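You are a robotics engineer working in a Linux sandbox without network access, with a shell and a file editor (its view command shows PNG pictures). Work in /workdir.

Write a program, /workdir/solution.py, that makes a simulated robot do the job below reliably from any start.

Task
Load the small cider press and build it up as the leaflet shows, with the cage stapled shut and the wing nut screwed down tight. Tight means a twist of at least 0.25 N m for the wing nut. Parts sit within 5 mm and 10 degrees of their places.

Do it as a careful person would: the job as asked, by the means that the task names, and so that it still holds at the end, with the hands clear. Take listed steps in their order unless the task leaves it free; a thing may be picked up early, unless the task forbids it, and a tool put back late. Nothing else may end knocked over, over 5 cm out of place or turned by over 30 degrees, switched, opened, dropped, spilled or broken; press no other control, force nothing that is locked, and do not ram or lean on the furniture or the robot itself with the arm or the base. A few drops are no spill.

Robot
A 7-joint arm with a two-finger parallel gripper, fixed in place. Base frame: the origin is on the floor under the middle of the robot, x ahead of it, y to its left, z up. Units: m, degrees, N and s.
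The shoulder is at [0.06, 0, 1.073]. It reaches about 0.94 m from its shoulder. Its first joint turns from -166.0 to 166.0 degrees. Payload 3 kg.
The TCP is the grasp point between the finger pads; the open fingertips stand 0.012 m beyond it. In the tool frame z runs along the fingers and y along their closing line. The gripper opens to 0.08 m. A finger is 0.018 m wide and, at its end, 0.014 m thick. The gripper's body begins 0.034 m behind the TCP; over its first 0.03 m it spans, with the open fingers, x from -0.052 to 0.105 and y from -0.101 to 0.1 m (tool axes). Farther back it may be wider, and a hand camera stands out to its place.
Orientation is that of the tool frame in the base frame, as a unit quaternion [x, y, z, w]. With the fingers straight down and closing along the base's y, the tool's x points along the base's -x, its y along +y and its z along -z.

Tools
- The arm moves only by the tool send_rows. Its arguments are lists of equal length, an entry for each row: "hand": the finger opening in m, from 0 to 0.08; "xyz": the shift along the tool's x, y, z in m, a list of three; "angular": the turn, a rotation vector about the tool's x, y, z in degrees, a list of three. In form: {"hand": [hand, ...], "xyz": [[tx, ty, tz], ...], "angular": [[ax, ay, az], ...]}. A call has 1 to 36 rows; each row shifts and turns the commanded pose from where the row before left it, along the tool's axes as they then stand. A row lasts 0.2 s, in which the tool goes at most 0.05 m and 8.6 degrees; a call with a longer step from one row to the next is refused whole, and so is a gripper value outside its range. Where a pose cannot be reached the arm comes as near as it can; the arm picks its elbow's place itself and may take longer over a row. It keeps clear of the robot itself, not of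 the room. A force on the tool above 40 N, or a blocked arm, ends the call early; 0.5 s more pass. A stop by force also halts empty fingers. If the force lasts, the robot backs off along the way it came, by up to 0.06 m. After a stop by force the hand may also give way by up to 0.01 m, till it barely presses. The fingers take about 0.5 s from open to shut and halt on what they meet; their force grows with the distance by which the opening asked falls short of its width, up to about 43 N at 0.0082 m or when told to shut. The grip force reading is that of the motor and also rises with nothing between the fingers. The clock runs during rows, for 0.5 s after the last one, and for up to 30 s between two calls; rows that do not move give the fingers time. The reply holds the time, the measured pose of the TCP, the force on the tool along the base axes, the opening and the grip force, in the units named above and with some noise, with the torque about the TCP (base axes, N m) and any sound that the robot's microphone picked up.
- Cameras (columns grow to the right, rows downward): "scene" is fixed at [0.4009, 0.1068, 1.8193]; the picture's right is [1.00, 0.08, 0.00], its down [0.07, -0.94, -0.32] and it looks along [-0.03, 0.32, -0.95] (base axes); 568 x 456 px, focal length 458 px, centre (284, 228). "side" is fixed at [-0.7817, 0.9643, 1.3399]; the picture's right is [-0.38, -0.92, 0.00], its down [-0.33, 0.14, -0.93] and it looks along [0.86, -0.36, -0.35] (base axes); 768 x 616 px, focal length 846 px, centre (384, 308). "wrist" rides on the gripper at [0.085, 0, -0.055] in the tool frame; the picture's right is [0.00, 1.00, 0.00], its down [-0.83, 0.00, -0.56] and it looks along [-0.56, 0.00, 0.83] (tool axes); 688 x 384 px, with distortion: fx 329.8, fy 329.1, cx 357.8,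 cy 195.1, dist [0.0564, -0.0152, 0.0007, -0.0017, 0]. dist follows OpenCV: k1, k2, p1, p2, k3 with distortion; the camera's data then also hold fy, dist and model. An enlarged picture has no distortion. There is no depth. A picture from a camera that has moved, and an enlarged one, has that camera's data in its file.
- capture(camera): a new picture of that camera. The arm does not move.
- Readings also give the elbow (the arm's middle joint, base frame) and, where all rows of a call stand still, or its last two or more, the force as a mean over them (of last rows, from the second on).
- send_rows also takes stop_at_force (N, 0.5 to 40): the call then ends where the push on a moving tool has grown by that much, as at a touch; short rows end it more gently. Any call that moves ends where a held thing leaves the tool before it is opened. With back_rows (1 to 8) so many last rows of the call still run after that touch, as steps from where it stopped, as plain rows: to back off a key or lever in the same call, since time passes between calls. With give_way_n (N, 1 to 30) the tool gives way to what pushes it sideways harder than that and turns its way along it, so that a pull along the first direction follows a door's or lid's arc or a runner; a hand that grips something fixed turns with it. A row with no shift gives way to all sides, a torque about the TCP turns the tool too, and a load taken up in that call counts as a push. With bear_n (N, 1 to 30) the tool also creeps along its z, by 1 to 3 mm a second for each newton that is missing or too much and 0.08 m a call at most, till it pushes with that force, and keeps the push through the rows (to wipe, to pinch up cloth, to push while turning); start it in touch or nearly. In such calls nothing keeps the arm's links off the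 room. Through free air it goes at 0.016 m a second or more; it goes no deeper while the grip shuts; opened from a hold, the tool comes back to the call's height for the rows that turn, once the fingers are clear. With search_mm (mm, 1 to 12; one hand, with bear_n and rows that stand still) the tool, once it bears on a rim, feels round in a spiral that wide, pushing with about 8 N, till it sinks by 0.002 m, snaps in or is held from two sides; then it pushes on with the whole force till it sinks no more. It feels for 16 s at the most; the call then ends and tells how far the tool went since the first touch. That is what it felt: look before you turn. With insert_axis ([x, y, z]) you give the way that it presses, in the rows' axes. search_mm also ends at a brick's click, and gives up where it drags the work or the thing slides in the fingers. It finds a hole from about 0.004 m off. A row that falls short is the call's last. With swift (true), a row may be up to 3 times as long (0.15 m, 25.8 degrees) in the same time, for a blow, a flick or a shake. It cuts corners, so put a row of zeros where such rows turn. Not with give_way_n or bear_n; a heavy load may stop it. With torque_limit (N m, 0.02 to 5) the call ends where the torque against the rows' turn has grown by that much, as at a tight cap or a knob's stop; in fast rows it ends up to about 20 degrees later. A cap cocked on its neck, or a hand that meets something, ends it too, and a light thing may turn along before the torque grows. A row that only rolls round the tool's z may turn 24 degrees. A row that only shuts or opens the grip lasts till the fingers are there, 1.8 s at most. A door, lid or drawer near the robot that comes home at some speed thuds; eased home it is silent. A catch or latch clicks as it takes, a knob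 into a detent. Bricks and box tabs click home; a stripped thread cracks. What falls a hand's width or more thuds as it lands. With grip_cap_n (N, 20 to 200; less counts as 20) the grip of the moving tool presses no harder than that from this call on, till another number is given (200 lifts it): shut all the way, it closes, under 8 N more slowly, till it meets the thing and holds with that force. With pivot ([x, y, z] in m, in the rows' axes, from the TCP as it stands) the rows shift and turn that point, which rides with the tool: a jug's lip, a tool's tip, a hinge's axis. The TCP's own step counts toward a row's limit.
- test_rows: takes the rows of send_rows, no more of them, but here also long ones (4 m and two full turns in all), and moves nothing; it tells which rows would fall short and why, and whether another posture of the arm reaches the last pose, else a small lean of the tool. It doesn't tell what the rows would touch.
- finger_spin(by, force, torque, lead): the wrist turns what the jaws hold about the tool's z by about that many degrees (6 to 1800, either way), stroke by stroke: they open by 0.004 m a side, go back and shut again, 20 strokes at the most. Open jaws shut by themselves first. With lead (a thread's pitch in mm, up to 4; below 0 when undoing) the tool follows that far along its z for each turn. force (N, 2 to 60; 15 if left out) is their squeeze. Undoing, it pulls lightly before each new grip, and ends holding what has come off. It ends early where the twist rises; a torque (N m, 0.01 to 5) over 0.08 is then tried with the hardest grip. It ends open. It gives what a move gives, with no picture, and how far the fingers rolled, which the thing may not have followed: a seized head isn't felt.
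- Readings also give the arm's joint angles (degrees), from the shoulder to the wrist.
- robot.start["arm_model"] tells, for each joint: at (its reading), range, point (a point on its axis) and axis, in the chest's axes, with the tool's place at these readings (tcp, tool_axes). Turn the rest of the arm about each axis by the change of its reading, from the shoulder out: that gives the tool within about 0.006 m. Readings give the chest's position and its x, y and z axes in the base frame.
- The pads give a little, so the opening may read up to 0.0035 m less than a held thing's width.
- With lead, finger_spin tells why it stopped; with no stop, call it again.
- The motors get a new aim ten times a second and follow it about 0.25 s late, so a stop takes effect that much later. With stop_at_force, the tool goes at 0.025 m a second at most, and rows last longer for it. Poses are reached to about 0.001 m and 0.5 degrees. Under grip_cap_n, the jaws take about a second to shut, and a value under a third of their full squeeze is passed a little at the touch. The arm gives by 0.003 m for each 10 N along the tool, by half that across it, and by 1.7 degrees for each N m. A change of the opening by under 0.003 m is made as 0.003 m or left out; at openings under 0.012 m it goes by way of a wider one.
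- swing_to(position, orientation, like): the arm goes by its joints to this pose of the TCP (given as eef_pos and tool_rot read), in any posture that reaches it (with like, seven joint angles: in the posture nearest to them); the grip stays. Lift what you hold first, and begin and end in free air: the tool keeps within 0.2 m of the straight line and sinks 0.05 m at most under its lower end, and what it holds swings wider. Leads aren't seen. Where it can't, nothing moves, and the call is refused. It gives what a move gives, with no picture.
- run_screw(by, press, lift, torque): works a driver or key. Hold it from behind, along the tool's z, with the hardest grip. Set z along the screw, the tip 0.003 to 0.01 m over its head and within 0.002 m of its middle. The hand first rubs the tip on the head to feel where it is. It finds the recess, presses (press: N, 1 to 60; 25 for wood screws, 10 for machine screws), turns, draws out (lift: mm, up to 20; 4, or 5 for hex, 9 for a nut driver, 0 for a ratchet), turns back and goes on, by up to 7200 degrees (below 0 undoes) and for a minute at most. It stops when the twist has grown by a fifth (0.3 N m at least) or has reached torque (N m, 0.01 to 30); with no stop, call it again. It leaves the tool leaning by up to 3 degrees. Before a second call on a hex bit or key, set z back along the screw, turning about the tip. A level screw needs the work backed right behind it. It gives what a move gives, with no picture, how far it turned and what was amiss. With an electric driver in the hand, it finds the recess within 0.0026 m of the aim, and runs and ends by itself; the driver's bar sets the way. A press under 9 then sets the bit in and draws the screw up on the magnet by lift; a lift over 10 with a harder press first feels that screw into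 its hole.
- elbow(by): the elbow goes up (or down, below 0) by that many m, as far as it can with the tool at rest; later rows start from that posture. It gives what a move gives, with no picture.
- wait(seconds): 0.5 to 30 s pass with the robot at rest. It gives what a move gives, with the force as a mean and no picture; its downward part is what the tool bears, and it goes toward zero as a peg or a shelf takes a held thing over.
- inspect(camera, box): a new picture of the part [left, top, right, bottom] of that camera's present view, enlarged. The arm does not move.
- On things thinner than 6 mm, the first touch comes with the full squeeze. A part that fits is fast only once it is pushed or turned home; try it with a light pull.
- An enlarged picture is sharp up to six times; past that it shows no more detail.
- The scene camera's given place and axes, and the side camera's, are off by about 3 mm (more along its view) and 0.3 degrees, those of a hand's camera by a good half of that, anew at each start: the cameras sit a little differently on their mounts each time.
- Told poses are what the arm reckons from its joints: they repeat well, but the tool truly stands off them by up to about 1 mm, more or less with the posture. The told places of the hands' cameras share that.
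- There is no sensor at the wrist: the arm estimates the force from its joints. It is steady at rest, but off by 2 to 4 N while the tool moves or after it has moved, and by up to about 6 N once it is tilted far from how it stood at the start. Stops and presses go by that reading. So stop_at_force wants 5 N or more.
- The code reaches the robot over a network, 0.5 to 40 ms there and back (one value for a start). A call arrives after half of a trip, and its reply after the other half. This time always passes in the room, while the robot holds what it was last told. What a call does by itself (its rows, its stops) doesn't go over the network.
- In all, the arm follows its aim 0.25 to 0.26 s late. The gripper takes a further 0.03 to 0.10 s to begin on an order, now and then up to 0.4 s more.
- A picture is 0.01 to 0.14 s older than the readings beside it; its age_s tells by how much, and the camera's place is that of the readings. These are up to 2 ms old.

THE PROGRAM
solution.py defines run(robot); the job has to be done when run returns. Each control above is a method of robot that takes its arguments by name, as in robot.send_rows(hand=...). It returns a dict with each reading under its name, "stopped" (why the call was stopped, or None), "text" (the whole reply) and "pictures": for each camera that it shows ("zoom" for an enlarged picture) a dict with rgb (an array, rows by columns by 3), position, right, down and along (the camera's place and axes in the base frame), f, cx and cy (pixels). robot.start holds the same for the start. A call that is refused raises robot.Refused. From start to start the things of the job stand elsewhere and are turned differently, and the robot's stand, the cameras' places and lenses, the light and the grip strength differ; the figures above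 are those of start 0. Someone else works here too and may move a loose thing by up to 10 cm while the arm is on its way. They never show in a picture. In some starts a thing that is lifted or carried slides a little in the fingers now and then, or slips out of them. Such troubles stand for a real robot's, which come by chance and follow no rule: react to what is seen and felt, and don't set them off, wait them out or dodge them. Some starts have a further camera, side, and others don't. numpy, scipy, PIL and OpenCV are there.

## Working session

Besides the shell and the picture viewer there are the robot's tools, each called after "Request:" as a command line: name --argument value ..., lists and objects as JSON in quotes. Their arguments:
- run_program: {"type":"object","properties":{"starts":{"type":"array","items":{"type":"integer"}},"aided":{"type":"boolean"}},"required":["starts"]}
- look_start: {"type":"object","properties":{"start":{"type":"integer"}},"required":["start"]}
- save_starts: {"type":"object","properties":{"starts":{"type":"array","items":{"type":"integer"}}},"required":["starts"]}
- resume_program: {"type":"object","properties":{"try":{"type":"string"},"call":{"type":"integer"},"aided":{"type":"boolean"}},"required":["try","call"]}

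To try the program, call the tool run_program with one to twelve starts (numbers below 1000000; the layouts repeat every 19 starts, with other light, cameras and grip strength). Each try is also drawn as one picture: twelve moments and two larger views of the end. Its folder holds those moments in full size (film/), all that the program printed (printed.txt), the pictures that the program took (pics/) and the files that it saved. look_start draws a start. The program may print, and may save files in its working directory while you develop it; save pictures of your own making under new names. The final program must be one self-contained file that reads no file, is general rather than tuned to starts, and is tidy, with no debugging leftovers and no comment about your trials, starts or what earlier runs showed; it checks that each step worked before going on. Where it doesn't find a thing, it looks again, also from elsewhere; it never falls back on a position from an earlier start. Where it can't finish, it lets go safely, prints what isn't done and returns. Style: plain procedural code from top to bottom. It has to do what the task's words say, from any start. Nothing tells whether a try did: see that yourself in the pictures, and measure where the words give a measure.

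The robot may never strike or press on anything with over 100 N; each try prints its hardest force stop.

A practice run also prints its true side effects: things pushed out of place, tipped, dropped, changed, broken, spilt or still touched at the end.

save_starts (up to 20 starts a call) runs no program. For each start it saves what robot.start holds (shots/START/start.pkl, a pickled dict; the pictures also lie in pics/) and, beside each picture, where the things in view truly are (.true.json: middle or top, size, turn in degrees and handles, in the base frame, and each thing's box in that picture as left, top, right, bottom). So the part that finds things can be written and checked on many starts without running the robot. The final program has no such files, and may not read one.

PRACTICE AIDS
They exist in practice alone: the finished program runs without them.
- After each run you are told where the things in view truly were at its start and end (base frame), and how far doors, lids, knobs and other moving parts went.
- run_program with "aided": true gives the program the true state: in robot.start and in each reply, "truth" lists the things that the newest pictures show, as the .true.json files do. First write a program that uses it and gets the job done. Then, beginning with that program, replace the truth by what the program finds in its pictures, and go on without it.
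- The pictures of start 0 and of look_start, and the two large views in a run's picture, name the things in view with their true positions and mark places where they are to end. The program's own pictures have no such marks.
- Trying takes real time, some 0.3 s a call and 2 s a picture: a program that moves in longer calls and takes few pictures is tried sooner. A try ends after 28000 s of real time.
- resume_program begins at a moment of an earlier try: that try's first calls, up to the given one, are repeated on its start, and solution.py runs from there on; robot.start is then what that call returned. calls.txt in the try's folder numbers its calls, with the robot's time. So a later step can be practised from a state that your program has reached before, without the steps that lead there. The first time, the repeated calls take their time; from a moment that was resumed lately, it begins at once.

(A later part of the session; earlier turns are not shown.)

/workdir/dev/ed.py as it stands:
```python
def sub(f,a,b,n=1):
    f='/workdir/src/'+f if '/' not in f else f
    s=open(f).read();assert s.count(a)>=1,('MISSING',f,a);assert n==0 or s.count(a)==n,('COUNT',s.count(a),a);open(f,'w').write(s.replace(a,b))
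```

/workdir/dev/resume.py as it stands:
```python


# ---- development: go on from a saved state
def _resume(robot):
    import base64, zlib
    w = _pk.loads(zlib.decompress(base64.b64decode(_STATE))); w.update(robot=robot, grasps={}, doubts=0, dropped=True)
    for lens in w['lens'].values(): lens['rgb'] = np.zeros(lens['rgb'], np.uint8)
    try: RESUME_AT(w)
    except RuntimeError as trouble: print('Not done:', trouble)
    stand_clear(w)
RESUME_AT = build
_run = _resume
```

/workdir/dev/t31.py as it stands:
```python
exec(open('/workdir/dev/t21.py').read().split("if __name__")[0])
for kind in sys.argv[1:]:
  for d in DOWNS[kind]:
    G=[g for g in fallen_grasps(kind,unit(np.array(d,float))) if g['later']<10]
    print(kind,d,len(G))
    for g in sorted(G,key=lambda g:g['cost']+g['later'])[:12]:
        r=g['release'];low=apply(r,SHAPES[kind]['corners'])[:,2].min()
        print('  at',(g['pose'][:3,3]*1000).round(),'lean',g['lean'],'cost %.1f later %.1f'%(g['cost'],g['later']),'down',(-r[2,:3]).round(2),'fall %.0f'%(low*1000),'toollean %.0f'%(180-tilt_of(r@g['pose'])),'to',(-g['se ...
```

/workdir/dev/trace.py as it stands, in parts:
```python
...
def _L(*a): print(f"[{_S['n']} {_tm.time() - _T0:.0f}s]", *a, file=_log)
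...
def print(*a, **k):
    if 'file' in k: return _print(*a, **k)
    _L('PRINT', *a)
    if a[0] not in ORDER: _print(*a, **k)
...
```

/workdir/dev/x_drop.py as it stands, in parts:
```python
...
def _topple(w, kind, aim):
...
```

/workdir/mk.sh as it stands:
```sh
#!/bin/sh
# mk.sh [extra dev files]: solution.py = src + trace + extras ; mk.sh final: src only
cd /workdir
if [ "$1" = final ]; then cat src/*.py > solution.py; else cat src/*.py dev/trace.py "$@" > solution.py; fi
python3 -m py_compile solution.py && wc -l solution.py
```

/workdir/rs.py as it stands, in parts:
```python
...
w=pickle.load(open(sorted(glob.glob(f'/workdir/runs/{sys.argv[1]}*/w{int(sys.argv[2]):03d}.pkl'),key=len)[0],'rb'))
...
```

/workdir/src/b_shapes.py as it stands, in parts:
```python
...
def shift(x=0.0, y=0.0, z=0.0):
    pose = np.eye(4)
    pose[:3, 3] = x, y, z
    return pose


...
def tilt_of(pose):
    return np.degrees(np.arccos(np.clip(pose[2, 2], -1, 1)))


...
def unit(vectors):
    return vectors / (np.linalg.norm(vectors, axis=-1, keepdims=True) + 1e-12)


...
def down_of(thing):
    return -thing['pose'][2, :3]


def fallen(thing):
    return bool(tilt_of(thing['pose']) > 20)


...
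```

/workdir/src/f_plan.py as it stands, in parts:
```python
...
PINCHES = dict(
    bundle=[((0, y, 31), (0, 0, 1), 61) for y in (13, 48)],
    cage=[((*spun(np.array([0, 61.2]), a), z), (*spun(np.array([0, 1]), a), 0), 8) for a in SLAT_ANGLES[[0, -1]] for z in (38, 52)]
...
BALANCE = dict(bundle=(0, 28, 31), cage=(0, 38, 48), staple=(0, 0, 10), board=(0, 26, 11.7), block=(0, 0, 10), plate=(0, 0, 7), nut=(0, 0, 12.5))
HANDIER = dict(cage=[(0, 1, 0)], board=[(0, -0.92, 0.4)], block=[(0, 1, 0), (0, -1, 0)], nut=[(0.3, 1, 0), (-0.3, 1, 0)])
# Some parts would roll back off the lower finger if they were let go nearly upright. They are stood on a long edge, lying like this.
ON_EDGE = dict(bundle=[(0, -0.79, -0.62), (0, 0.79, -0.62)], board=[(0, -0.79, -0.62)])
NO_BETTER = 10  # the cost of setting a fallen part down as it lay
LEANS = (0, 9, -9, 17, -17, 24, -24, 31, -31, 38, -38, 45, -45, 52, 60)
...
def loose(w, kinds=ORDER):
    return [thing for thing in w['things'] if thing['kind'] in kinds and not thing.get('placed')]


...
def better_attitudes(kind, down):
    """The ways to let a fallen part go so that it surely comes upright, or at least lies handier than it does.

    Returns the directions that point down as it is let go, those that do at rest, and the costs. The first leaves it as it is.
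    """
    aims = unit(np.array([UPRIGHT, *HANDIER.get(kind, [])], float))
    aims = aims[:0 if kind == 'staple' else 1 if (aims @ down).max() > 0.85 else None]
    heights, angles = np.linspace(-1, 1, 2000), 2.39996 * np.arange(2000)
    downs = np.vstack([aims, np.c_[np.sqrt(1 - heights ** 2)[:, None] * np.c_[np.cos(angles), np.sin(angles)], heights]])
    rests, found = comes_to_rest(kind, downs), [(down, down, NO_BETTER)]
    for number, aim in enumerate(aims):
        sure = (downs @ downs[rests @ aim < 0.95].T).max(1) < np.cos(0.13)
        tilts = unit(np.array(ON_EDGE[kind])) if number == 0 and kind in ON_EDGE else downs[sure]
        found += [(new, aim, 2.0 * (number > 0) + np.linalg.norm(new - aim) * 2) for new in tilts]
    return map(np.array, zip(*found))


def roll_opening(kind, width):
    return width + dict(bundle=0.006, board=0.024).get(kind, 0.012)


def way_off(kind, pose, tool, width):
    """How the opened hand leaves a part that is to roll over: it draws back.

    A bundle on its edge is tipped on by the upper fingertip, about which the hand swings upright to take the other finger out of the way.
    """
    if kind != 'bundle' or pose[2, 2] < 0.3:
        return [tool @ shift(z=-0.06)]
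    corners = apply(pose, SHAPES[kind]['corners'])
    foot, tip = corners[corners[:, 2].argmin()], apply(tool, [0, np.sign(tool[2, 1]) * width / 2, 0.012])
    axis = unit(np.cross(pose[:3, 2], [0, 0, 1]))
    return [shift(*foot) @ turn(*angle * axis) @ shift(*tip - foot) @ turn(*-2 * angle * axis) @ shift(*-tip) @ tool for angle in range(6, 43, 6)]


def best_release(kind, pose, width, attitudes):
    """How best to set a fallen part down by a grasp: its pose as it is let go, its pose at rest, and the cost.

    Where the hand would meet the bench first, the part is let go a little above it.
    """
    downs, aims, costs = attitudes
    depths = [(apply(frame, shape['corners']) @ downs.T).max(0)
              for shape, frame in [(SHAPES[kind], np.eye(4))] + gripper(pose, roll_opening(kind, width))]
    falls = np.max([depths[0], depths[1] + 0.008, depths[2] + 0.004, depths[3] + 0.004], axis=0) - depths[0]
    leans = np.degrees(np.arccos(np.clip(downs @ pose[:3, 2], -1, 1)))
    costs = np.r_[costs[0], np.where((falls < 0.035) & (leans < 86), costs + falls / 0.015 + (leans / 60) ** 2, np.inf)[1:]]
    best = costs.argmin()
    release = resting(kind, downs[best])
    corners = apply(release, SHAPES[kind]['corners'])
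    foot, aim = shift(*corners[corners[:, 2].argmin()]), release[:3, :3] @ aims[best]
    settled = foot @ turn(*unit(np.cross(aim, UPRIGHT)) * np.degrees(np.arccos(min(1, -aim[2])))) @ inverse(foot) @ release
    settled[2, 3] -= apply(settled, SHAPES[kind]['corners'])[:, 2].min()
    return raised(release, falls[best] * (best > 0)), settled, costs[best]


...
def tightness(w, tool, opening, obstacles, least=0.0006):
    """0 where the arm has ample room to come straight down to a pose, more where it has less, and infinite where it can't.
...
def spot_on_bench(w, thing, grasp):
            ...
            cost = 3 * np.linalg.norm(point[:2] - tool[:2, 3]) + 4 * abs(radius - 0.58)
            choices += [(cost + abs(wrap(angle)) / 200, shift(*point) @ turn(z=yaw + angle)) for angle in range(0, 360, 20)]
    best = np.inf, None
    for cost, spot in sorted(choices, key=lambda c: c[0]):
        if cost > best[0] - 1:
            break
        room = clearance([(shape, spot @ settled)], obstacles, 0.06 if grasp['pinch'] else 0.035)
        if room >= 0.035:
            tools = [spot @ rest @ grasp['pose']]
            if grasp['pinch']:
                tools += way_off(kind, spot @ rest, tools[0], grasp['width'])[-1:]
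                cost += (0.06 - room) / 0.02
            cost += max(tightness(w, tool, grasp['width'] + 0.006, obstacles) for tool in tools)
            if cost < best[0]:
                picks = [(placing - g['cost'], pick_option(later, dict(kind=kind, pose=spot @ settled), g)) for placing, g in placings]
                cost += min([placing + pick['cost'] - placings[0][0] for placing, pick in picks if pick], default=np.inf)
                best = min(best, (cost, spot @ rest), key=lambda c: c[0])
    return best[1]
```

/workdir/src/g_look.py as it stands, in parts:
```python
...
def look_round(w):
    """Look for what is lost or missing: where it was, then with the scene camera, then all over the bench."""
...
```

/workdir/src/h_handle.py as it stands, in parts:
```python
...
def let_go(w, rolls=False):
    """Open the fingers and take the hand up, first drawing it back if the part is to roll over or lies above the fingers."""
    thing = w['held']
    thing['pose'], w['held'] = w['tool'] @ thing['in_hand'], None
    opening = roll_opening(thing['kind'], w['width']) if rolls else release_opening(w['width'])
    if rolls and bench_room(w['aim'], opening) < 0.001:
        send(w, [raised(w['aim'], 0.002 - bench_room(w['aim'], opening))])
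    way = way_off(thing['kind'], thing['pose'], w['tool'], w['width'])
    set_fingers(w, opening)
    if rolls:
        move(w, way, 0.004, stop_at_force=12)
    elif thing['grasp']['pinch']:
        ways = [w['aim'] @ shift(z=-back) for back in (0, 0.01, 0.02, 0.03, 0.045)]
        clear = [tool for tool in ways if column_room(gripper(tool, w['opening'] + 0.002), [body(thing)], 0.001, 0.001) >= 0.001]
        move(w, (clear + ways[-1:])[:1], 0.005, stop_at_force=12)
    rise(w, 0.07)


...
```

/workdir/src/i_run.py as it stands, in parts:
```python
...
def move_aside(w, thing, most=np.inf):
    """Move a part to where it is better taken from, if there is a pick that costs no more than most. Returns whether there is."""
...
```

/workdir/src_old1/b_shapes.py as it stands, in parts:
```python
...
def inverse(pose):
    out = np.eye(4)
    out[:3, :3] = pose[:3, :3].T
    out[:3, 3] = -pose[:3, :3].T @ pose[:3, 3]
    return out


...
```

```bash
cd /workdir; grep "^\[19[0-9] \|^\[20[0-2] " runs/040_start32/log.txt | cut -c1-150; grep -n "^19[0-9]\|^20[0-2]" runs/040_start32/calls.txt | cut -c1-100 | head -14
```

```text
[190 354s] hold v34 True [0.9 0.2 1. ] [ 0.1 -0.3  0.4] 0.9 w 0.062
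[190 354s] == bench [0.56 0.31]
[191 357s]   . 5 rows err [-0.7  0.2 -0.5] 0.2 z 70.5 F [ 0.4  1.7 -2. ] M [-0.09 -0.38  0.18] w 0.062 q [ 15  46  11  90  18  75 -56]
[192 358s]   . elbow [ 15  46  11  90  18  75 -56] [ 24  46   0  89  26  77 -61] [-0.5  0.2  0.2] [-0.1 -0.   0. ]
[193 359s] hold v35 True [0.  0.1 0. ] [-0.1 -0.2 -0.1] 0.9 w 0.062
[194 362s]   . 5 rows err [-0.1  0.1  0. ] 0.2 z 55.0 F [ 0.2  1.  -1.9] M [-0.04 -0.29  0.07] w 0.062 q [ 24  48   0  89  26  76 -61]
[195 364s]   . 4 rows err [0.1 0.4 1.9] 0.2 z 47.9 F [-0.3  0.8  2.3] M [-0.14 -0.08  0.15] w 0.062 q [ 24  48   0  88  26  75 -61]
[195 364s] PRINT bundle down -1.1
[196 366s]   . 1 rows err [0.1 0.4 1.9] 0.2 z 47.9 F [ 0.69  1.57 -1.43] M [-0.15 -0.08  0.14] w 0.068 q [ 24  48   0  88  26  75 -61]
[197 369s]   . 21 rows err [-0.1  0.6 -0.4] 0.3 z 76.3 F [0.2 0.5 0.3] M [ 0.07  0.02 -0.01] w 0.068 q [ 41  35 -12 111   8  33 -47]
[198 370s]   . 5 rows err [-0.1  0.5 -0. ] 0.3 z 101.7 F [1.1 0.1 0. ] M [ 0.07  0.1  -0.18] w 0.068 q [ 41  32 -13 112   7  35 -47]
[199 371s]   . 3 rows err [-0.6  0.6 -0.3] 0.3 z 146.4 F [2.4 1.4 0.5] M [-0.2   0.11 -0.15] w 0.068 q [ 42  27 -13 112   5  40 -46]
[199 371s] == look round ['bundle'] t 303.5
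[200 372s]   . 3 rows err [ 0.3  0.5 -0.1] 0.3 z 159.9 F [ 0.3  1.2 -0.3] M [-0.2  -0.2  -0.09] w 0.068 q [ 42  26 -14 112   5  42 -46]
[201 373s]   . 6 rows err [-0.1  0.5 -0. ] 0.2 z 243.3 F [-0.1  0.6  0. ] M [-0.01 -0.17 -0.03] w 0.068 q [ 51  17 -21 109   6  71  -4]
190:190 288.7 s inspect
191:191 290.4 s send_rows
192:192 291.4 s swing_to
193:193 291.5 s inspect
194:194 293.1 s send_rows
195:195 294.4 s send_rows
196:196 296.1 s send_rows
197:197 300.9 s send_rows
198:198 302.4 s send_rows
199:199 303.5 s send_rows
200:200 304.6 s send_rows
201:201 306.6 s send_rows
202:202 307.7 s swing_to
```

```bash
cd /workdir && cat rs.py && cat > dev/x_tip.py <<'E'


# ---- experiment: film the tipping of a bundle
_move, _let_go, _pics = move, let_go, []
def _shot(w, tag):
    r = w['robot'].capture(camera='wrist'); _pics.append(r['pictures']['wrist']['rgb'])
    T = r.get('truth') or []; T = T.get('things', T) if isinstance(T, dict) else T
    t = min([t for t in T if 'bundle' in t['name']], key=lambda t: np.linalg.norm(np.array(t['centre']) - w['tool'][:3, 3]), default=None)
    _L('TIP', tag, 'tool', (w['tool'][:3, 3] * 1000).round(1), round(180 - tilt_of(w['tool'])), t and (t['centre'], t.get('foot_top_z'), t.get('yaw')))
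def let_go(w, rolls=False):
    global move
    _shot(w, 'held')
    def m(w, poses, *a, **k):
        if len(poses) < 4: return _move(w, poses, *a, **k)
        _shot(w, 'open')
        for i, p in enumerate(poses): _move(w, [p], *a, **k); _shot(w, i)
        return True
    move = m; _let_go(w, rolls); move = _move; _shot(w, 'up')
    P = [cv2.resize(p, None, fx=.55, fy=.55, interpolation=cv2.INTER_AREA) for p in _pics]; P += [P[0] * 0] * (-len(P) % 4)
    cv2.imwrite('tip.png', np.vstack([np.hstack(P[i:i + 4]) for i in range(0, len(P), 4)])[..., ::-1])
def build(w):
    move_aside(w, [t for t in loose(w, ['bundle']) if fallen(t)][0])
E
./rs.py 040_start32 42 dev/x_tip.py
```

```text
#!/usr/bin/env python3
# rs.py RUN CALL [extra files]: build solution.py that goes on from runs/RUN*/wCALL.pkl
import sys,glob,pickle,base64,zlib,os
w=pickle.load(open(sorted(glob.glob(f'/workdir/runs/{sys.argv[1]}*/w{int(sys.argv[2]):03d}.pkl'),key=len)[0],'rb'))
w['lens']={k:dict(v,rgb=getattr(v['rgb'],'shape',v['rgb'])) for k,v in w['lens'].items()}
open('/tmp/state.py','w').write('_STATE = %r\n_S["n"] = %d\n'%(base64.b64encode(zlib.compress(pickle.dumps(w))),int(sys.argv[2])))
os.system('/workdir/mk.sh /tmp/state.py dev/resume.py '+' '.join(sys.argv[3:]))
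2101 solution.py
```

Request:
resume_program --try "040_start32" --call 42 --aided true

```text
start 32: the program ran to its end; ended at 888 s after 847 calls; force stops 0; side effects: none; picture: runs/041_start32/film.png
truly, at the start (base frame, m): pulp bundle middle [0.187, 0.453, 0.771], turned -153.0 degrees; cage half middle [0.475, 0.581, 0.786], turned 167.0 degrees; cage staple middle [0.209, 0.668, 0.767], turned -28.0 degrees; half-moon board middle [0.265, 0.564, 0.758], turned 82.0 degrees; press block middle [0.039, 0.604, 0.75], turned -94.0 degrees; pulp bundle middle [0.237, 0.384, 0.771], turned 43.0 degrees; cage half middle [0.591, 0.437, 0.786], turned -156.0 degrees; cage staple middle [0.235, 0.718, 0.767], turned -28.0 degrees; half-moon board middle [0.394, 0.282, 0.758], turned 105.0 degrees; press block middle [0.613, 0.206, 0.75], turned -65.0 degrees; pressure plate middle [0.625, 0.034, 0.75], turned 119.0 degrees; wing nut middle [0.444, 0.131, 0.755], turned 124.0 degrees
truly, at the end (base frame, m): pulp bundle middle [0.366, 0.436, 0.815], turned 134.0 degrees; cage half middle [0.475, 0.581, 0.786], turned 167.0 degrees; cage staple middle [0.209, 0.668, 0.767], turned -28.0 degrees; half-moon board middle [0.265, 0.564, 0.758], turned 82.0 degrees; press block middle [0.039, 0.604, 0.75], turned -94.0 degrees; pulp bundle middle [0.563, 0.279, 0.763], turned 77.0 degrees; cage half middle [0.591, 0.437, 0.786], turned -156.0 degrees; cage staple middle [0.235, 0.718, 0.767], turned -28.0 degrees; half-moon board middle [0.394, 0.282, 0.758], turned 105.0 degrees; press block middle [0.613, 0.206, 0.75], turned -65.0 degrees; pressure plate middle [0.625, 0.034, 0.75], turned 119.0 degrees; wing nut middle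 [0.444, 0.131, 0.755], turned 124.0 degrees
Not done: a bundle is not in its place
```

```bash
cd /workdir && cat dev/resume.py; grep TIP runs/041_start32/log.txt | head -10 | cut -c1-150; python3 -c "
import cv2;a=cv2.imread('runs/041_start32/tip.png');print(a.shape);cv2.imwrite('a.png',a[:211*4])"
```

```text
# ---- development: go on from a saved state
def _resume(robot):
    import base64, zlib
    w = _pk.loads(zlib.decompress(base64.b64decode(_STATE))); w.update(robot=robot, grasps={}, doubts=0, dropped=True)
    for lens in w['lens'].values(): lens['rgb'] = np.zeros(lens['rgb'], np.uint8)
    try: RESUME_AT(w)
    except RuntimeError as trouble: print('Not done:', trouble)
    stand_clear(w)
RESUME_AT = build
_run = _resume
[61 104s] TIP held tool [380.3 422.9 840.1] 17 ([0.366, 0.436, 0.815], [0.784, 0.847], 134.0)
[65 108s] TIP up tool [380.1 422.4 907.2] 16 ([0.366, 0.436, 0.815], [0.784, 0.846], 134.0)
[83 137s] TIP held tool [533.4 285.9 788.3] 39 ([0.525, 0.279, 0.775], [0.738, 0.812], 125.0)
[85 139s] TIP open tool [533.8 286.  788.3] 39 ([0.521, 0.276, 0.763], [0.74, 0.786], 125.0)
[87 141s] TIP 0 tool [539.5 290.1 794.6] 34 ([0.521, 0.276, 0.763], [0.74, 0.786], 125.0)
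[89 143s] TIP 1 tool [545.4 294.  800.3] 28 ([0.521, 0.276, 0.763], [0.74, 0.786], 125.0)
[91 144s] TIP 2 tool [550.7 298.7 805.6] 22 ([0.521, 0.276, 0.763], [0.74, 0.786], 125.0)
[93 146s] TIP 3 tool [556.4 302.7 809.7] 16 ([0.521, 0.276, 0.763], [0.74, 0.786], 125.0)
[95 147s] TIP 4 tool [561.6 305.9 813.2] 11 ([0.521, 0.276, 0.763], [0.74, 0.786], 125.0)
[97 149s] TIP 5 tool [566.8 309.4 815.9] 8 ([0.521, 0.276, 0.763], [0.74, 0.786], 125.0)
(10128, 1512, 3)
```

View /workdir/a.png

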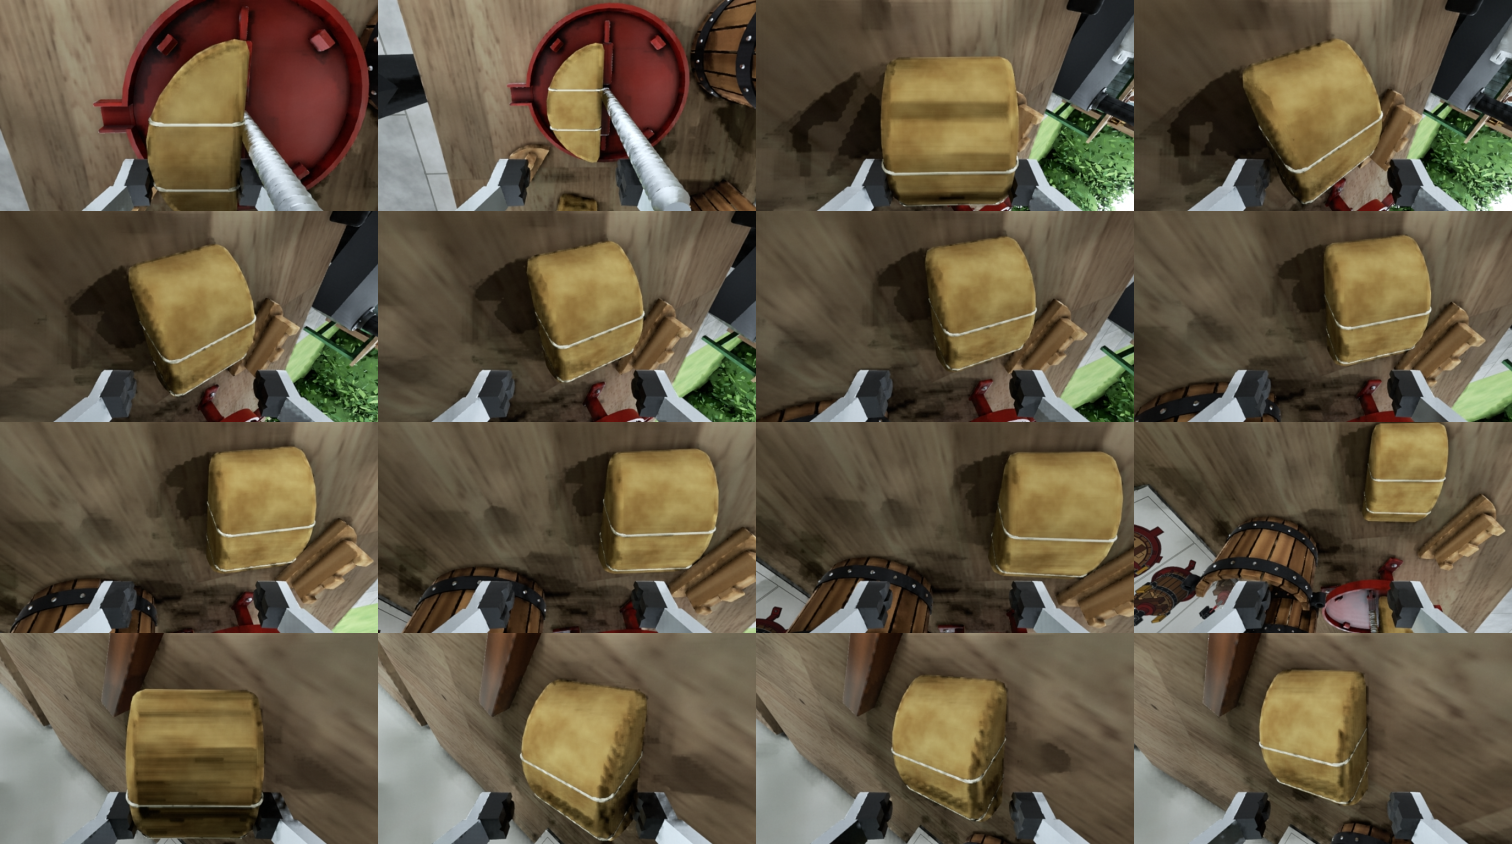

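```bash
cd /workdir && export OMP_NUM_THREADS=1 OPENBLAS_NUM_THREADS=1; sed -i 's/^RESUME_AT = build/RESUME_AT = lambda w: build(w)/' dev/resume.py
cat > /tmp/e1.py <<'E'
import sys; sys.path.insert(0,'/workdir/dev')
from ed import sub
sub('f_plan.py',"bundle=[(0, -0.79, -0.62), (0, 0.79, -0.62)]","bundle=[(0, -0.72, -0.69), (0, 0.72, -0.69)]")
sub('f_plan.py',"dict(bundle=0.006, board","dict(bundle=0.0032, board")
E
python3 /tmp/e1.py; python3 dev/t31.py bundle| cut -c1-130 | awk '/^b/{n=0} n++<3'; grep -n "bundle" src/b_shapes.py | cut -c1-220
cat > dev/x_tip.py <<'E'


# ---- experiment: film the tipping of a bundle
_move, _let_go = move, let_go
def _shot(w, tag):
    r = w['robot'].capture(camera='wrist')
    T = r.get('truth') or []; T = T.get('things', T) if isinstance(T, dict) else T
    t = min([t for t in T if 'bundle' in t['name']], key=lambda t: np.linalg.norm(np.array(t['centre']) - w['tool'][:3, 3]), default=None)
    _L('TIP', tag, 'tool', (w['tool'][:3, 3] * 1000).round(1), round(180 - tilt_of(w['tool'])), w['width'], t and (t['centre'], t.get('foot_top_z'), t.get('yaw')))
def let_go(w, rolls=False):
    global move
    if not w['held']['grasp']['pinch']: return _let_go(w, rolls)
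    _shot(w, 'held')
    def m(w, poses, *a, **k):
        if len(poses) < 4: return _move(w, poses, *a, **k)
        _shot(w, 'open')
        for i in (0, 2, 4): _move(w, poses[i:i + 2 + (i == 4)], *a, **k); _shot(w, i)
        return True
    move = m; _let_go(w, rolls); move = _move
def build(w):
    for aim in [None, (0, 1, 0), (0, 1, 0)]:
        if aim and not any(fallen(t) and down_of(t)[1] > .9 for t in loose(w, ['bundle'])):
            _L('LAB', _topple(w, 'bundle', aim)); look_round(w)
        for t in sorted([t for t in loose(w, ['bundle']) if fallen(t)], key=lambda t: -down_of(t)[1])[:1]:
            _L('LAB lies', down_of(t)); move_aside(w, t); look_round(w)
E
./rs.py 040_start32 42 dev/x_drop.py dev/x_tip.py
```

```text
bundle (0, -1, 0) 40
  at [ 0. 48. 31.] lean 0 cost 0.0 later 2.1 down [ 0.   -0.72 -0.69] fall 0 toollean 44 to [ 0. -0. -1.]
  at [ 0. 48. 31.] lean 0 cost 0.0 later 2.1 down [ 0.   -0.72 -0.69] fall 0 toollean 44 to [ 0. -0. -1.]
bundle (0, 1, 0) 30
  at [ 0. 13. 31.] lean 0 cost 0.0 later 2.1 down [ 0.    0.72 -0.69] fall 0 toollean 44 to [ 0.  0. -1.]
  at [ 0. 13. 31.] lean 0 cost 0.0 later 2.1 down [ 0.    0.72 -0.69] fall 0 toollean 44 to [ 0.  0. -1.]
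138:def bundle_layer(inset, z):
159:    'bundle': make_shape(
160:        [np.vstack([bundle_layer(*layer) for layer in ((5, 0), (1.5, 1.5), (0, 5), (0, 57), (1.5, 60.5), (5, 62))])],
2154 solution.py
```

Request:
resume_program --try "040_start32" --call 42 --aided true

```text
start 32: the program ran to its end; ended at 256 s after 142 calls; force stops 0; side effects: none; picture: runs/042_start32/film.png
truly, at the start (base frame, m): pulp bundle middle [0.187, 0.453, 0.771], turned -153.0 degrees; cage half middle [0.475, 0.581, 0.786], turned 167.0 degrees; cage staple middle [0.209, 0.668, 0.767], turned -28.0 degrees; half-moon board middle [0.265, 0.564, 0.758], turned 82.0 degrees; press block middle [0.039, 0.604, 0.75], turned -94.0 degrees; pulp bundle middle [0.237, 0.384, 0.771], turned 43.0 degrees; cage half middle [0.591, 0.437, 0.786], turned -156.0 degrees; cage staple middle [0.235, 0.718, 0.767], turned -28.0 degrees; half-moon board middle [0.394, 0.282, 0.758], turned 105.0 degrees; press block middle [0.613, 0.206, 0.75], turned -65.0 degrees; pressure plate middle [0.625, 0.034, 0.75], turned 119.0 degrees; wing nut middle [0.444, 0.131, 0.755], turned 124.0 degrees
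truly, at the end (base frame, m): pulp bundle middle [0.182, 0.396, 0.771], turned 1.0 degrees; cage half middle [0.475, 0.581, 0.786], turned 167.0 degrees; cage staple middle [0.209, 0.668, 0.767], turned -28.0 degrees; half-moon board middle [0.265, 0.564, 0.758], turned 82.0 degrees; press block middle [0.039, 0.604, 0.75], turned -94.0 degrees; pulp bundle middle [0.506, 0.273, 0.763], turned 107.0 degrees; cage half middle [0.591, 0.437, 0.786], turned -156.0 degrees; cage staple middle [0.235, 0.718, 0.767], turned -28.0 degrees; half-moon board middle [0.394, 0.282, 0.758], turned 105.0 degrees; press block middle [0.613, 0.206, 0.75], turned -65.0 degrees; pressure plate middle [0.625, 0.034, 0.75], turned 119.0 degrees; wing nut middle [0.444, 0.131, 0.755], turned 124.0 degrees
```

```bash
cd /workdir && grep "TIP\|LAB\|bundle down" runs/042_start32/log.txt | cut -c1-130
```

```text
[42 0s] LAB lies [ 0. -1. -0.]
[57 25s] PRINT bundle down -1.8
[58 26s] TIP held tool [534.4 286.7 788.8] 45 0.062 ([0.525, 0.279, 0.776], [0.738, 0.815], 126.0)
[61 29s] TIP open tool [534.2 286.8 790.3] 44 0.0648 ([0.515, 0.275, 0.763], [0.74, 0.786], 120.0)
[63 31s] TIP 0 tool [547.1 296.1 799.6] 33 0.0648 ([0.515, 0.275, 0.763], [0.74, 0.786], 120.0)
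[65 33s] TIP 2 tool [557.7 304.8 807.5] 21 0.0648 ([0.515, 0.275, 0.763], [0.74, 0.786], 120.0)
[67 35s] TIP 4 tool [573.4 315.4 813.1] 9 0.0648 ([0.515, 0.275, 0.763], [0.74, 0.786], 120.0)
[90 81s] LAB [0.19 0.44 0.78]
[94 88s] LAB lies [ 0. -1.  0.]
[113 119s] PRINT bundle down -2.0
[114 120s] TIP held tool [535.3 284.7 788.5] 45 0.062 ([0.525, 0.279, 0.776], [0.738, 0.814], 117.0)
[117 123s] TIP open tool [535.2 284.7 791. ] 45 0.0648 ([0.512, 0.276, 0.763], [0.74, 0.786], 110.0)
[119 125s] TIP 0 tool [549.6 291.5 801. ] 33 0.0648 ([0.512, 0.276, 0.763], [0.74, 0.786], 110.0)
[121 127s] TIP 2 tool [562.7 298.1 809.1] 22 0.0648 ([0.512, 0.276, 0.763], [0.74, 0.786], 110.0)
[123 130s] TIP 4 tool [580.  306.  814.2] 10 0.0648 ([0.512, 0.276, 0.763], [0.74, 0.786], 110.0)
[146 172s] LAB [0.19 0.44 0.78]
[150 180s] LAB lies [ 0. -1.  0.]
[167 210s] PRINT bundle down -1.4
[168 211s] TIP held tool [535.9 282.9 788.6] 45 0.062 ([0.524, 0.279, 0.776], [0.738, 0.815], 107.0)
[171 214s] TIP open tool [535.6 282.5 790.9] 45 0.0648 ([0.506, 0.273, 0.763], [0.74, 0.786], 107.0)
[173 216s] TIP 0 tool [551.3 286.6 801.2] 33 0.0648 ([0.506, 0.273, 0.763], [0.74, 0.786], 107.0)
[175 218s] TIP 2 tool [564.8 290.8 809.1] 22 0.0648 ([0.506, 0.273, 0.763], [0.74, 0.786], 107.0)
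[177 221s] TIP 4 tool [583.8 296.1 815.2] 11 0.0648 ([0.506, 0.273, 0.763], [0.74, 0.786], 107.0)
```

```bash
cd /workdir && export OMP_NUM_THREADS=1 OPENBLAS_NUM_THREADS=1
cat > /tmp/e1.py <<'E'
import sys,re; sys.path.insert(0,'/workdir/dev')
from ed import sub
s=open('/workdir/src/f_plan.py').read()
a=s.index("def way_off(");b=s.index("def best_release(")
open('/workdir/src/f_plan.py','w').write(s[:a]+s[b:])
sub('f_plan.py',"""# Some parts would roll back off the lower finger if they were let go nearly upright. They are stood on a long edge, lying like this.
ON_EDGE = dict(bundle=[(0, -0.72, -0.69), (0, 0.72, -0.69)], board=[(0, -0.79, -0.62)])
""","""# Some parts lie on the lower finger while it is drawn out. They are let go so tilted that they are balanced on it and the bench.
TILTS = dict(bundle=[(0.62, -0.16, -0.77), (-0.62, -0.16, -0.77)], board=[(0, -0.79, -0.62)])
DRAW_BACK = 0.06  # how far the fingers go back from a part that is to roll over
""")
sub('f_plan.py',"HANDIER = dict(cage","HANDIER = dict(bundle=[(0, -1, 0)], cage")
sub('f_plan.py',"bundle=[((0, y, 31), (0, 0, 1), 61) for y in (13, 48)],","bundle=[((x, y, 31), (0, 0, 1), 61) for x, y in ((-20, 42), (20, 42), (0, 16))],")
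sub('f_plan.py',"""    aims = aims[:0 if kind == 'staple' else 1 if (aims @ down).max() > 0.85 else None]
""","""    handy = (aims @ down).max() > 0.85
    aims = aims[:0 if kind == 'staple' else 1 if handy else None]
""")
sub('f_plan.py',"""        sure = (downs @ downs[rests @ aim < 0.95].T).max(1) < np.cos(0.13)
        tilts = unit(np.array(ON_EDGE[kind])) if number == 0 and kind in ON_EDGE else downs[sure]
""","""        tilts = downs[(downs @ downs[rests @ aim < 0.95].T).max(1) < np.cos(0.13)]
        if number == 0 and kind in TILTS:
            tilts = unit(np.array(TILTS[kind])) if handy else []
""")
sub('f_plan.py',"dict(bundle=0.0032, board","dict(bundle=0.006, board")
sub('f_plan.py',"""            tools = [spot @ rest @ grasp['pose']]
            if grasp['pinch']:
                tools += way_off(kind, spot @ rest, tools[0], grasp['width'])[-1:]
                cost += (0.06 - room) / 0.02
            cost += max(tightness(w, tool, grasp['width'] + 0.006, obstacles) for tool in tools)
""","""            tools = [spot @ rest @ grasp['pose'] @ shift(z=-back) for back in (0, DRAW_BACK)[:1 + grasp['pinch']]]
            cost += max(tightness(w, tool, grasp['width'] + 0.006, obstacles) for tool in tools) + grasp['pinch'] * (0.06 - room) / 0.02
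""")
sub('h_handle.py',"""    way = way_off(thing['kind'], thing['pose'], w['tool'], w['width'])
""","")
sub('h_handle.py',"move(w, way, 0.004, stop_at_force=12)","move(w, [w['aim'] @ shift(z=-DRAW_BACK)], 0.004, stop_at_force=12)")
E
python3 /tmp/e1.py; python3 dev/t31.py bundle| cut -c1-130 | awk '/^b/{n=0} n++<6'
cat > dev/x_tip.py <<'E'


# ---- experiment: film the tipping of a bundle
_move, _let_go = move, let_go
def _shot(w, tag):
    r = w['robot'].capture(camera='wrist'); _pics.append(cv2.resize(r['pictures']['wrist']['rgb'], None, fx=.36, fy=.36, interpolation=cv2.INTER_AREA))
    T = r.get('truth') or []; T = T.get('things', T) if isinstance(T, dict) else T
    t = min([t for t in T if 'bundle' in t['name']], key=lambda t: np.linalg.norm(np.array(t['centre']) - w['tool'][:3, 3]), default=None)
    _L('TIP', tag, t and (t['centre'], t.get('foot_top_z'), t.get('yaw')))
_pics = []
def let_go(w, rolls=False):
    global move
    if not w['held']['grasp']['pinch'] or w['held']['grasp']['settled'][2, 2] < .9: return _let_go(w, rolls)
    _L('TIP down', -(w['tool'] @ w['held']['in_hand'])[2, :3], 'tcp', inverse(w['held']['in_hand'])[:3, 3] * 1000, inverse(w['held']['in_hand'])[:3, 2]); _shot(w, 'held')
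    def m(w, poses, *a, **k):
        global move
        move = _move; _shot(w, 'open'); a0 = w['aim']
        for d in (.008, .016, .024, .06): _move(w, [a0 @ shift(z=-d)], *a, **k); _shot(w, d)
        return True
    move = m; _let_go(w, rolls)
    cv2.imwrite('tip.png', np.vstack([np.hstack(_pics[i:i + 6]) for i in range(0, len(_pics), 6)])[..., ::-1])
def build(w):
    ys = [-.16, -.24, -.10, -.2]
    for _ in range(6):
        F = [t for t in loose(w, ['bundle']) if fallen(t)]
        if not F or not ys: break
        if down_of(F[0])[1] < 0: y = ys.pop(0); TILTS['bundle'] = [(.62, y, -.77), (-.62, y, -.77)]; w['grasps'] = {}
        _L('LAB lies', down_of(F[0])); move_aside(w, F[0]); look_round(w)
E
./rs.py 040_start32 42 dev/x_tip.py
```

```text
bundle (0, -1, 0) 62
  at [-20.  42.  31.] lean 60 cost 0.4 later 2.1 down [ 0.62 -0.16 -0.77] fall 0 toollean 52 to [-0.  0. -1.]
  at [20. 42. 31.] lean 60 cost 0.4 later 2.1 down [-0.62 -0.16 -0.77] fall 0 toollean 52 to [ 0.  0. -1.]
  at [-20.  42.  31.] lean 52 cost 0.4 later 2.2 down [ 0.62 -0.16 -0.77] fall 0 toollean 54 to [-0.  0. -1.]
  at [20. 42. 31.] lean 52 cost 0.4 later 2.2 down [-0.62 -0.16 -0.77] fall 0 toollean 54 to [ 0.  0. -1.]
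  at [-20.  42.  31.] lean 45 cost 0.3 later 2.2 down [ 0.62 -0.16 -0.77] fall 0 toollean 57 to [-0.  0. -1.]
bundle (0, 1, 0) 8
  at [-0. 14. 31.] lean -45 cost 0.5 later 5.5 down [ 0.93 -0.37  0.07] fall 0 toollean 67 to [ 0. -1.  0.]
  at [-0. 14. 31.] lean -45 cost 0.5 later 5.5 down [-0.92 -0.38 -0.02] fall 0 toollean 67 to [-0. -1. -0.]
  at [ 0. 16. 31.] lean -38 cost 0.3 later 5.8 down [ 0.93 -0.37  0.07] fall 0 toollean 74 to [ 0. -1.  0.]
  at [ 0. 16. 31.] lean -38 cost 0.3 later 5.8 down [-0.92 -0.38 -0.02] fall 0 toollean 74 to [-0. -1. -0.]
  at [ 0. 16. 31.] lean -31 cost 0.2 later 6.1 down [-0.92 -0.36 -0.17] fall 0 toollean 80 to [-0. -1. -0.]
2093 solution.py
```

Request:
resume_program --try "040_start32" --call 42 --aided true

```text
start 32: the program ran to its end; ended at 315 s after 173 calls; force stops 0; side effects: none; picture: runs/043_start32/film.png
truly, at the start (base frame, m): pulp bundle middle [0.187, 0.453, 0.771], turned -153.0 degrees; cage half middle [0.475, 0.581, 0.786], turned 167.0 degrees; cage staple middle [0.209, 0.668, 0.767], turned -28.0 degrees; half-moon board middle [0.265, 0.564, 0.758], turned 82.0 degrees; press block middle [0.039, 0.604, 0.75], turned -94.0 degrees; pulp bundle middle [0.237, 0.384, 0.771], turned 43.0 degrees; cage half middle [0.591, 0.437, 0.786], turned -156.0 degrees; cage staple middle [0.235, 0.718, 0.767], turned -28.0 degrees; half-moon board middle [0.394, 0.282, 0.758], turned 105.0 degrees; press block middle [0.613, 0.206, 0.75], turned -65.0 degrees; pressure plate middle [0.625, 0.034, 0.75], turned 119.0 degrees; wing nut middle [0.444, 0.131, 0.755], turned 124.0 degrees
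truly, at the end (base frame, m): pulp bundle middle [0.187, 0.453, 0.771], turned -153.0 degrees; cage half middle [0.475, 0.581, 0.786], turned 167.0 degrees; cage staple middle [0.209, 0.668, 0.767], turned -28.0 degrees; half-moon board middle [0.265, 0.564, 0.758], turned 82.0 degrees; press block middle [0.039, 0.604, 0.75], turned -94.0 degrees; pulp bundle middle [0.642, 0.273, 0.763], turned 172.0 degrees; cage half middle [0.599, 0.48, 0.786], turned -175.0 degrees; cage staple middle [0.235, 0.718, 0.767], turned -28.0 degrees; half-moon board middle [0.389, 0.285, 0.758], turned 101.0 degrees; press block middle [0.621, 0.183, 0.75], turned -92.0 degrees; pressure plate middle [0.625, 0.034, 0.75], turned 119.0 degrees; wing nut middle [0.444, 0.131, 0.755], turned 124.0 degrees
```

```bash
cd /workdir && grep "TIP\|LAB\|bundle down\|found v" runs/043_start32/log.txt | cut -c1-130
```

```text
[42 0s] LAB lies [ 0. -1. -0.]
[59 39s] PRINT bundle down -0.7
[59 39s] TIP down [-0.62 -0.15 -0.77] tcp [18.81 44.15 31.3 ] [-0.58 -0.81 -0.  ]
[60 40s] TIP held ([0.523, 0.243, 0.797], [0.737, 0.857], -81.0)
[63 43s] TIP open ([0.521, 0.243, 0.796], [0.737, 0.855], -80.0)
[65 45s] TIP 0.008 ([0.511, 0.237, 0.794], [0.732, 0.855], -71.0)
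[67 47s] TIP 0.016 ([0.508, 0.236, 0.792], [0.728, 0.856], -58.0)
[69 49s] TIP 0.024 ([0.504, 0.236, 0.789], [0.724, 0.854], -47.0)
[71 53s] TIP 0.06 ([0.472, 0.224, 0.763], [0.74, 0.786], -21.0)
[76 60s] found v5 [('bundle', [0.472, 0.223, 0.763], -22, None)]
[76 60s] LAB lies [0. 1. 0.]
[96 112s] PRINT bundle down 1.3
[103 129s] found v10 [('bundle', [0.563, 0.393, 0.763], 71, None), ('cage', [0.599, 0.48, 0.786], -175, None)]
[103 129s] LAB lies [ 0.  1. -0.]
[130 178s] PRINT bundle down 6.7
[137 192s] PRINT bundle down 6.6
[144 204s] PRINT bundle down 6.5
[151 216s] PRINT bundle down 6.6
[158 228s] PRINT bundle down 6.5
[163 236s] PRINT bundle down 6.4
[170 250s] found v20 [('bundle', [0.632, 0.259, 0.763], 142, None), ('block', [0.622, 0.183, 0.749], 92, None)]
[170 250s] LAB lies [-0.  1.  0.]
[176 263s] LAB lies [-0.  1.  0.]
[185 280s] LAB lies [-0.  1. -0.]
[206 322s] PRINT bundle down 3.2
[213 336s] found v28 [('bundle', [0.642, 0.272, 0.763], -8, None)]
```

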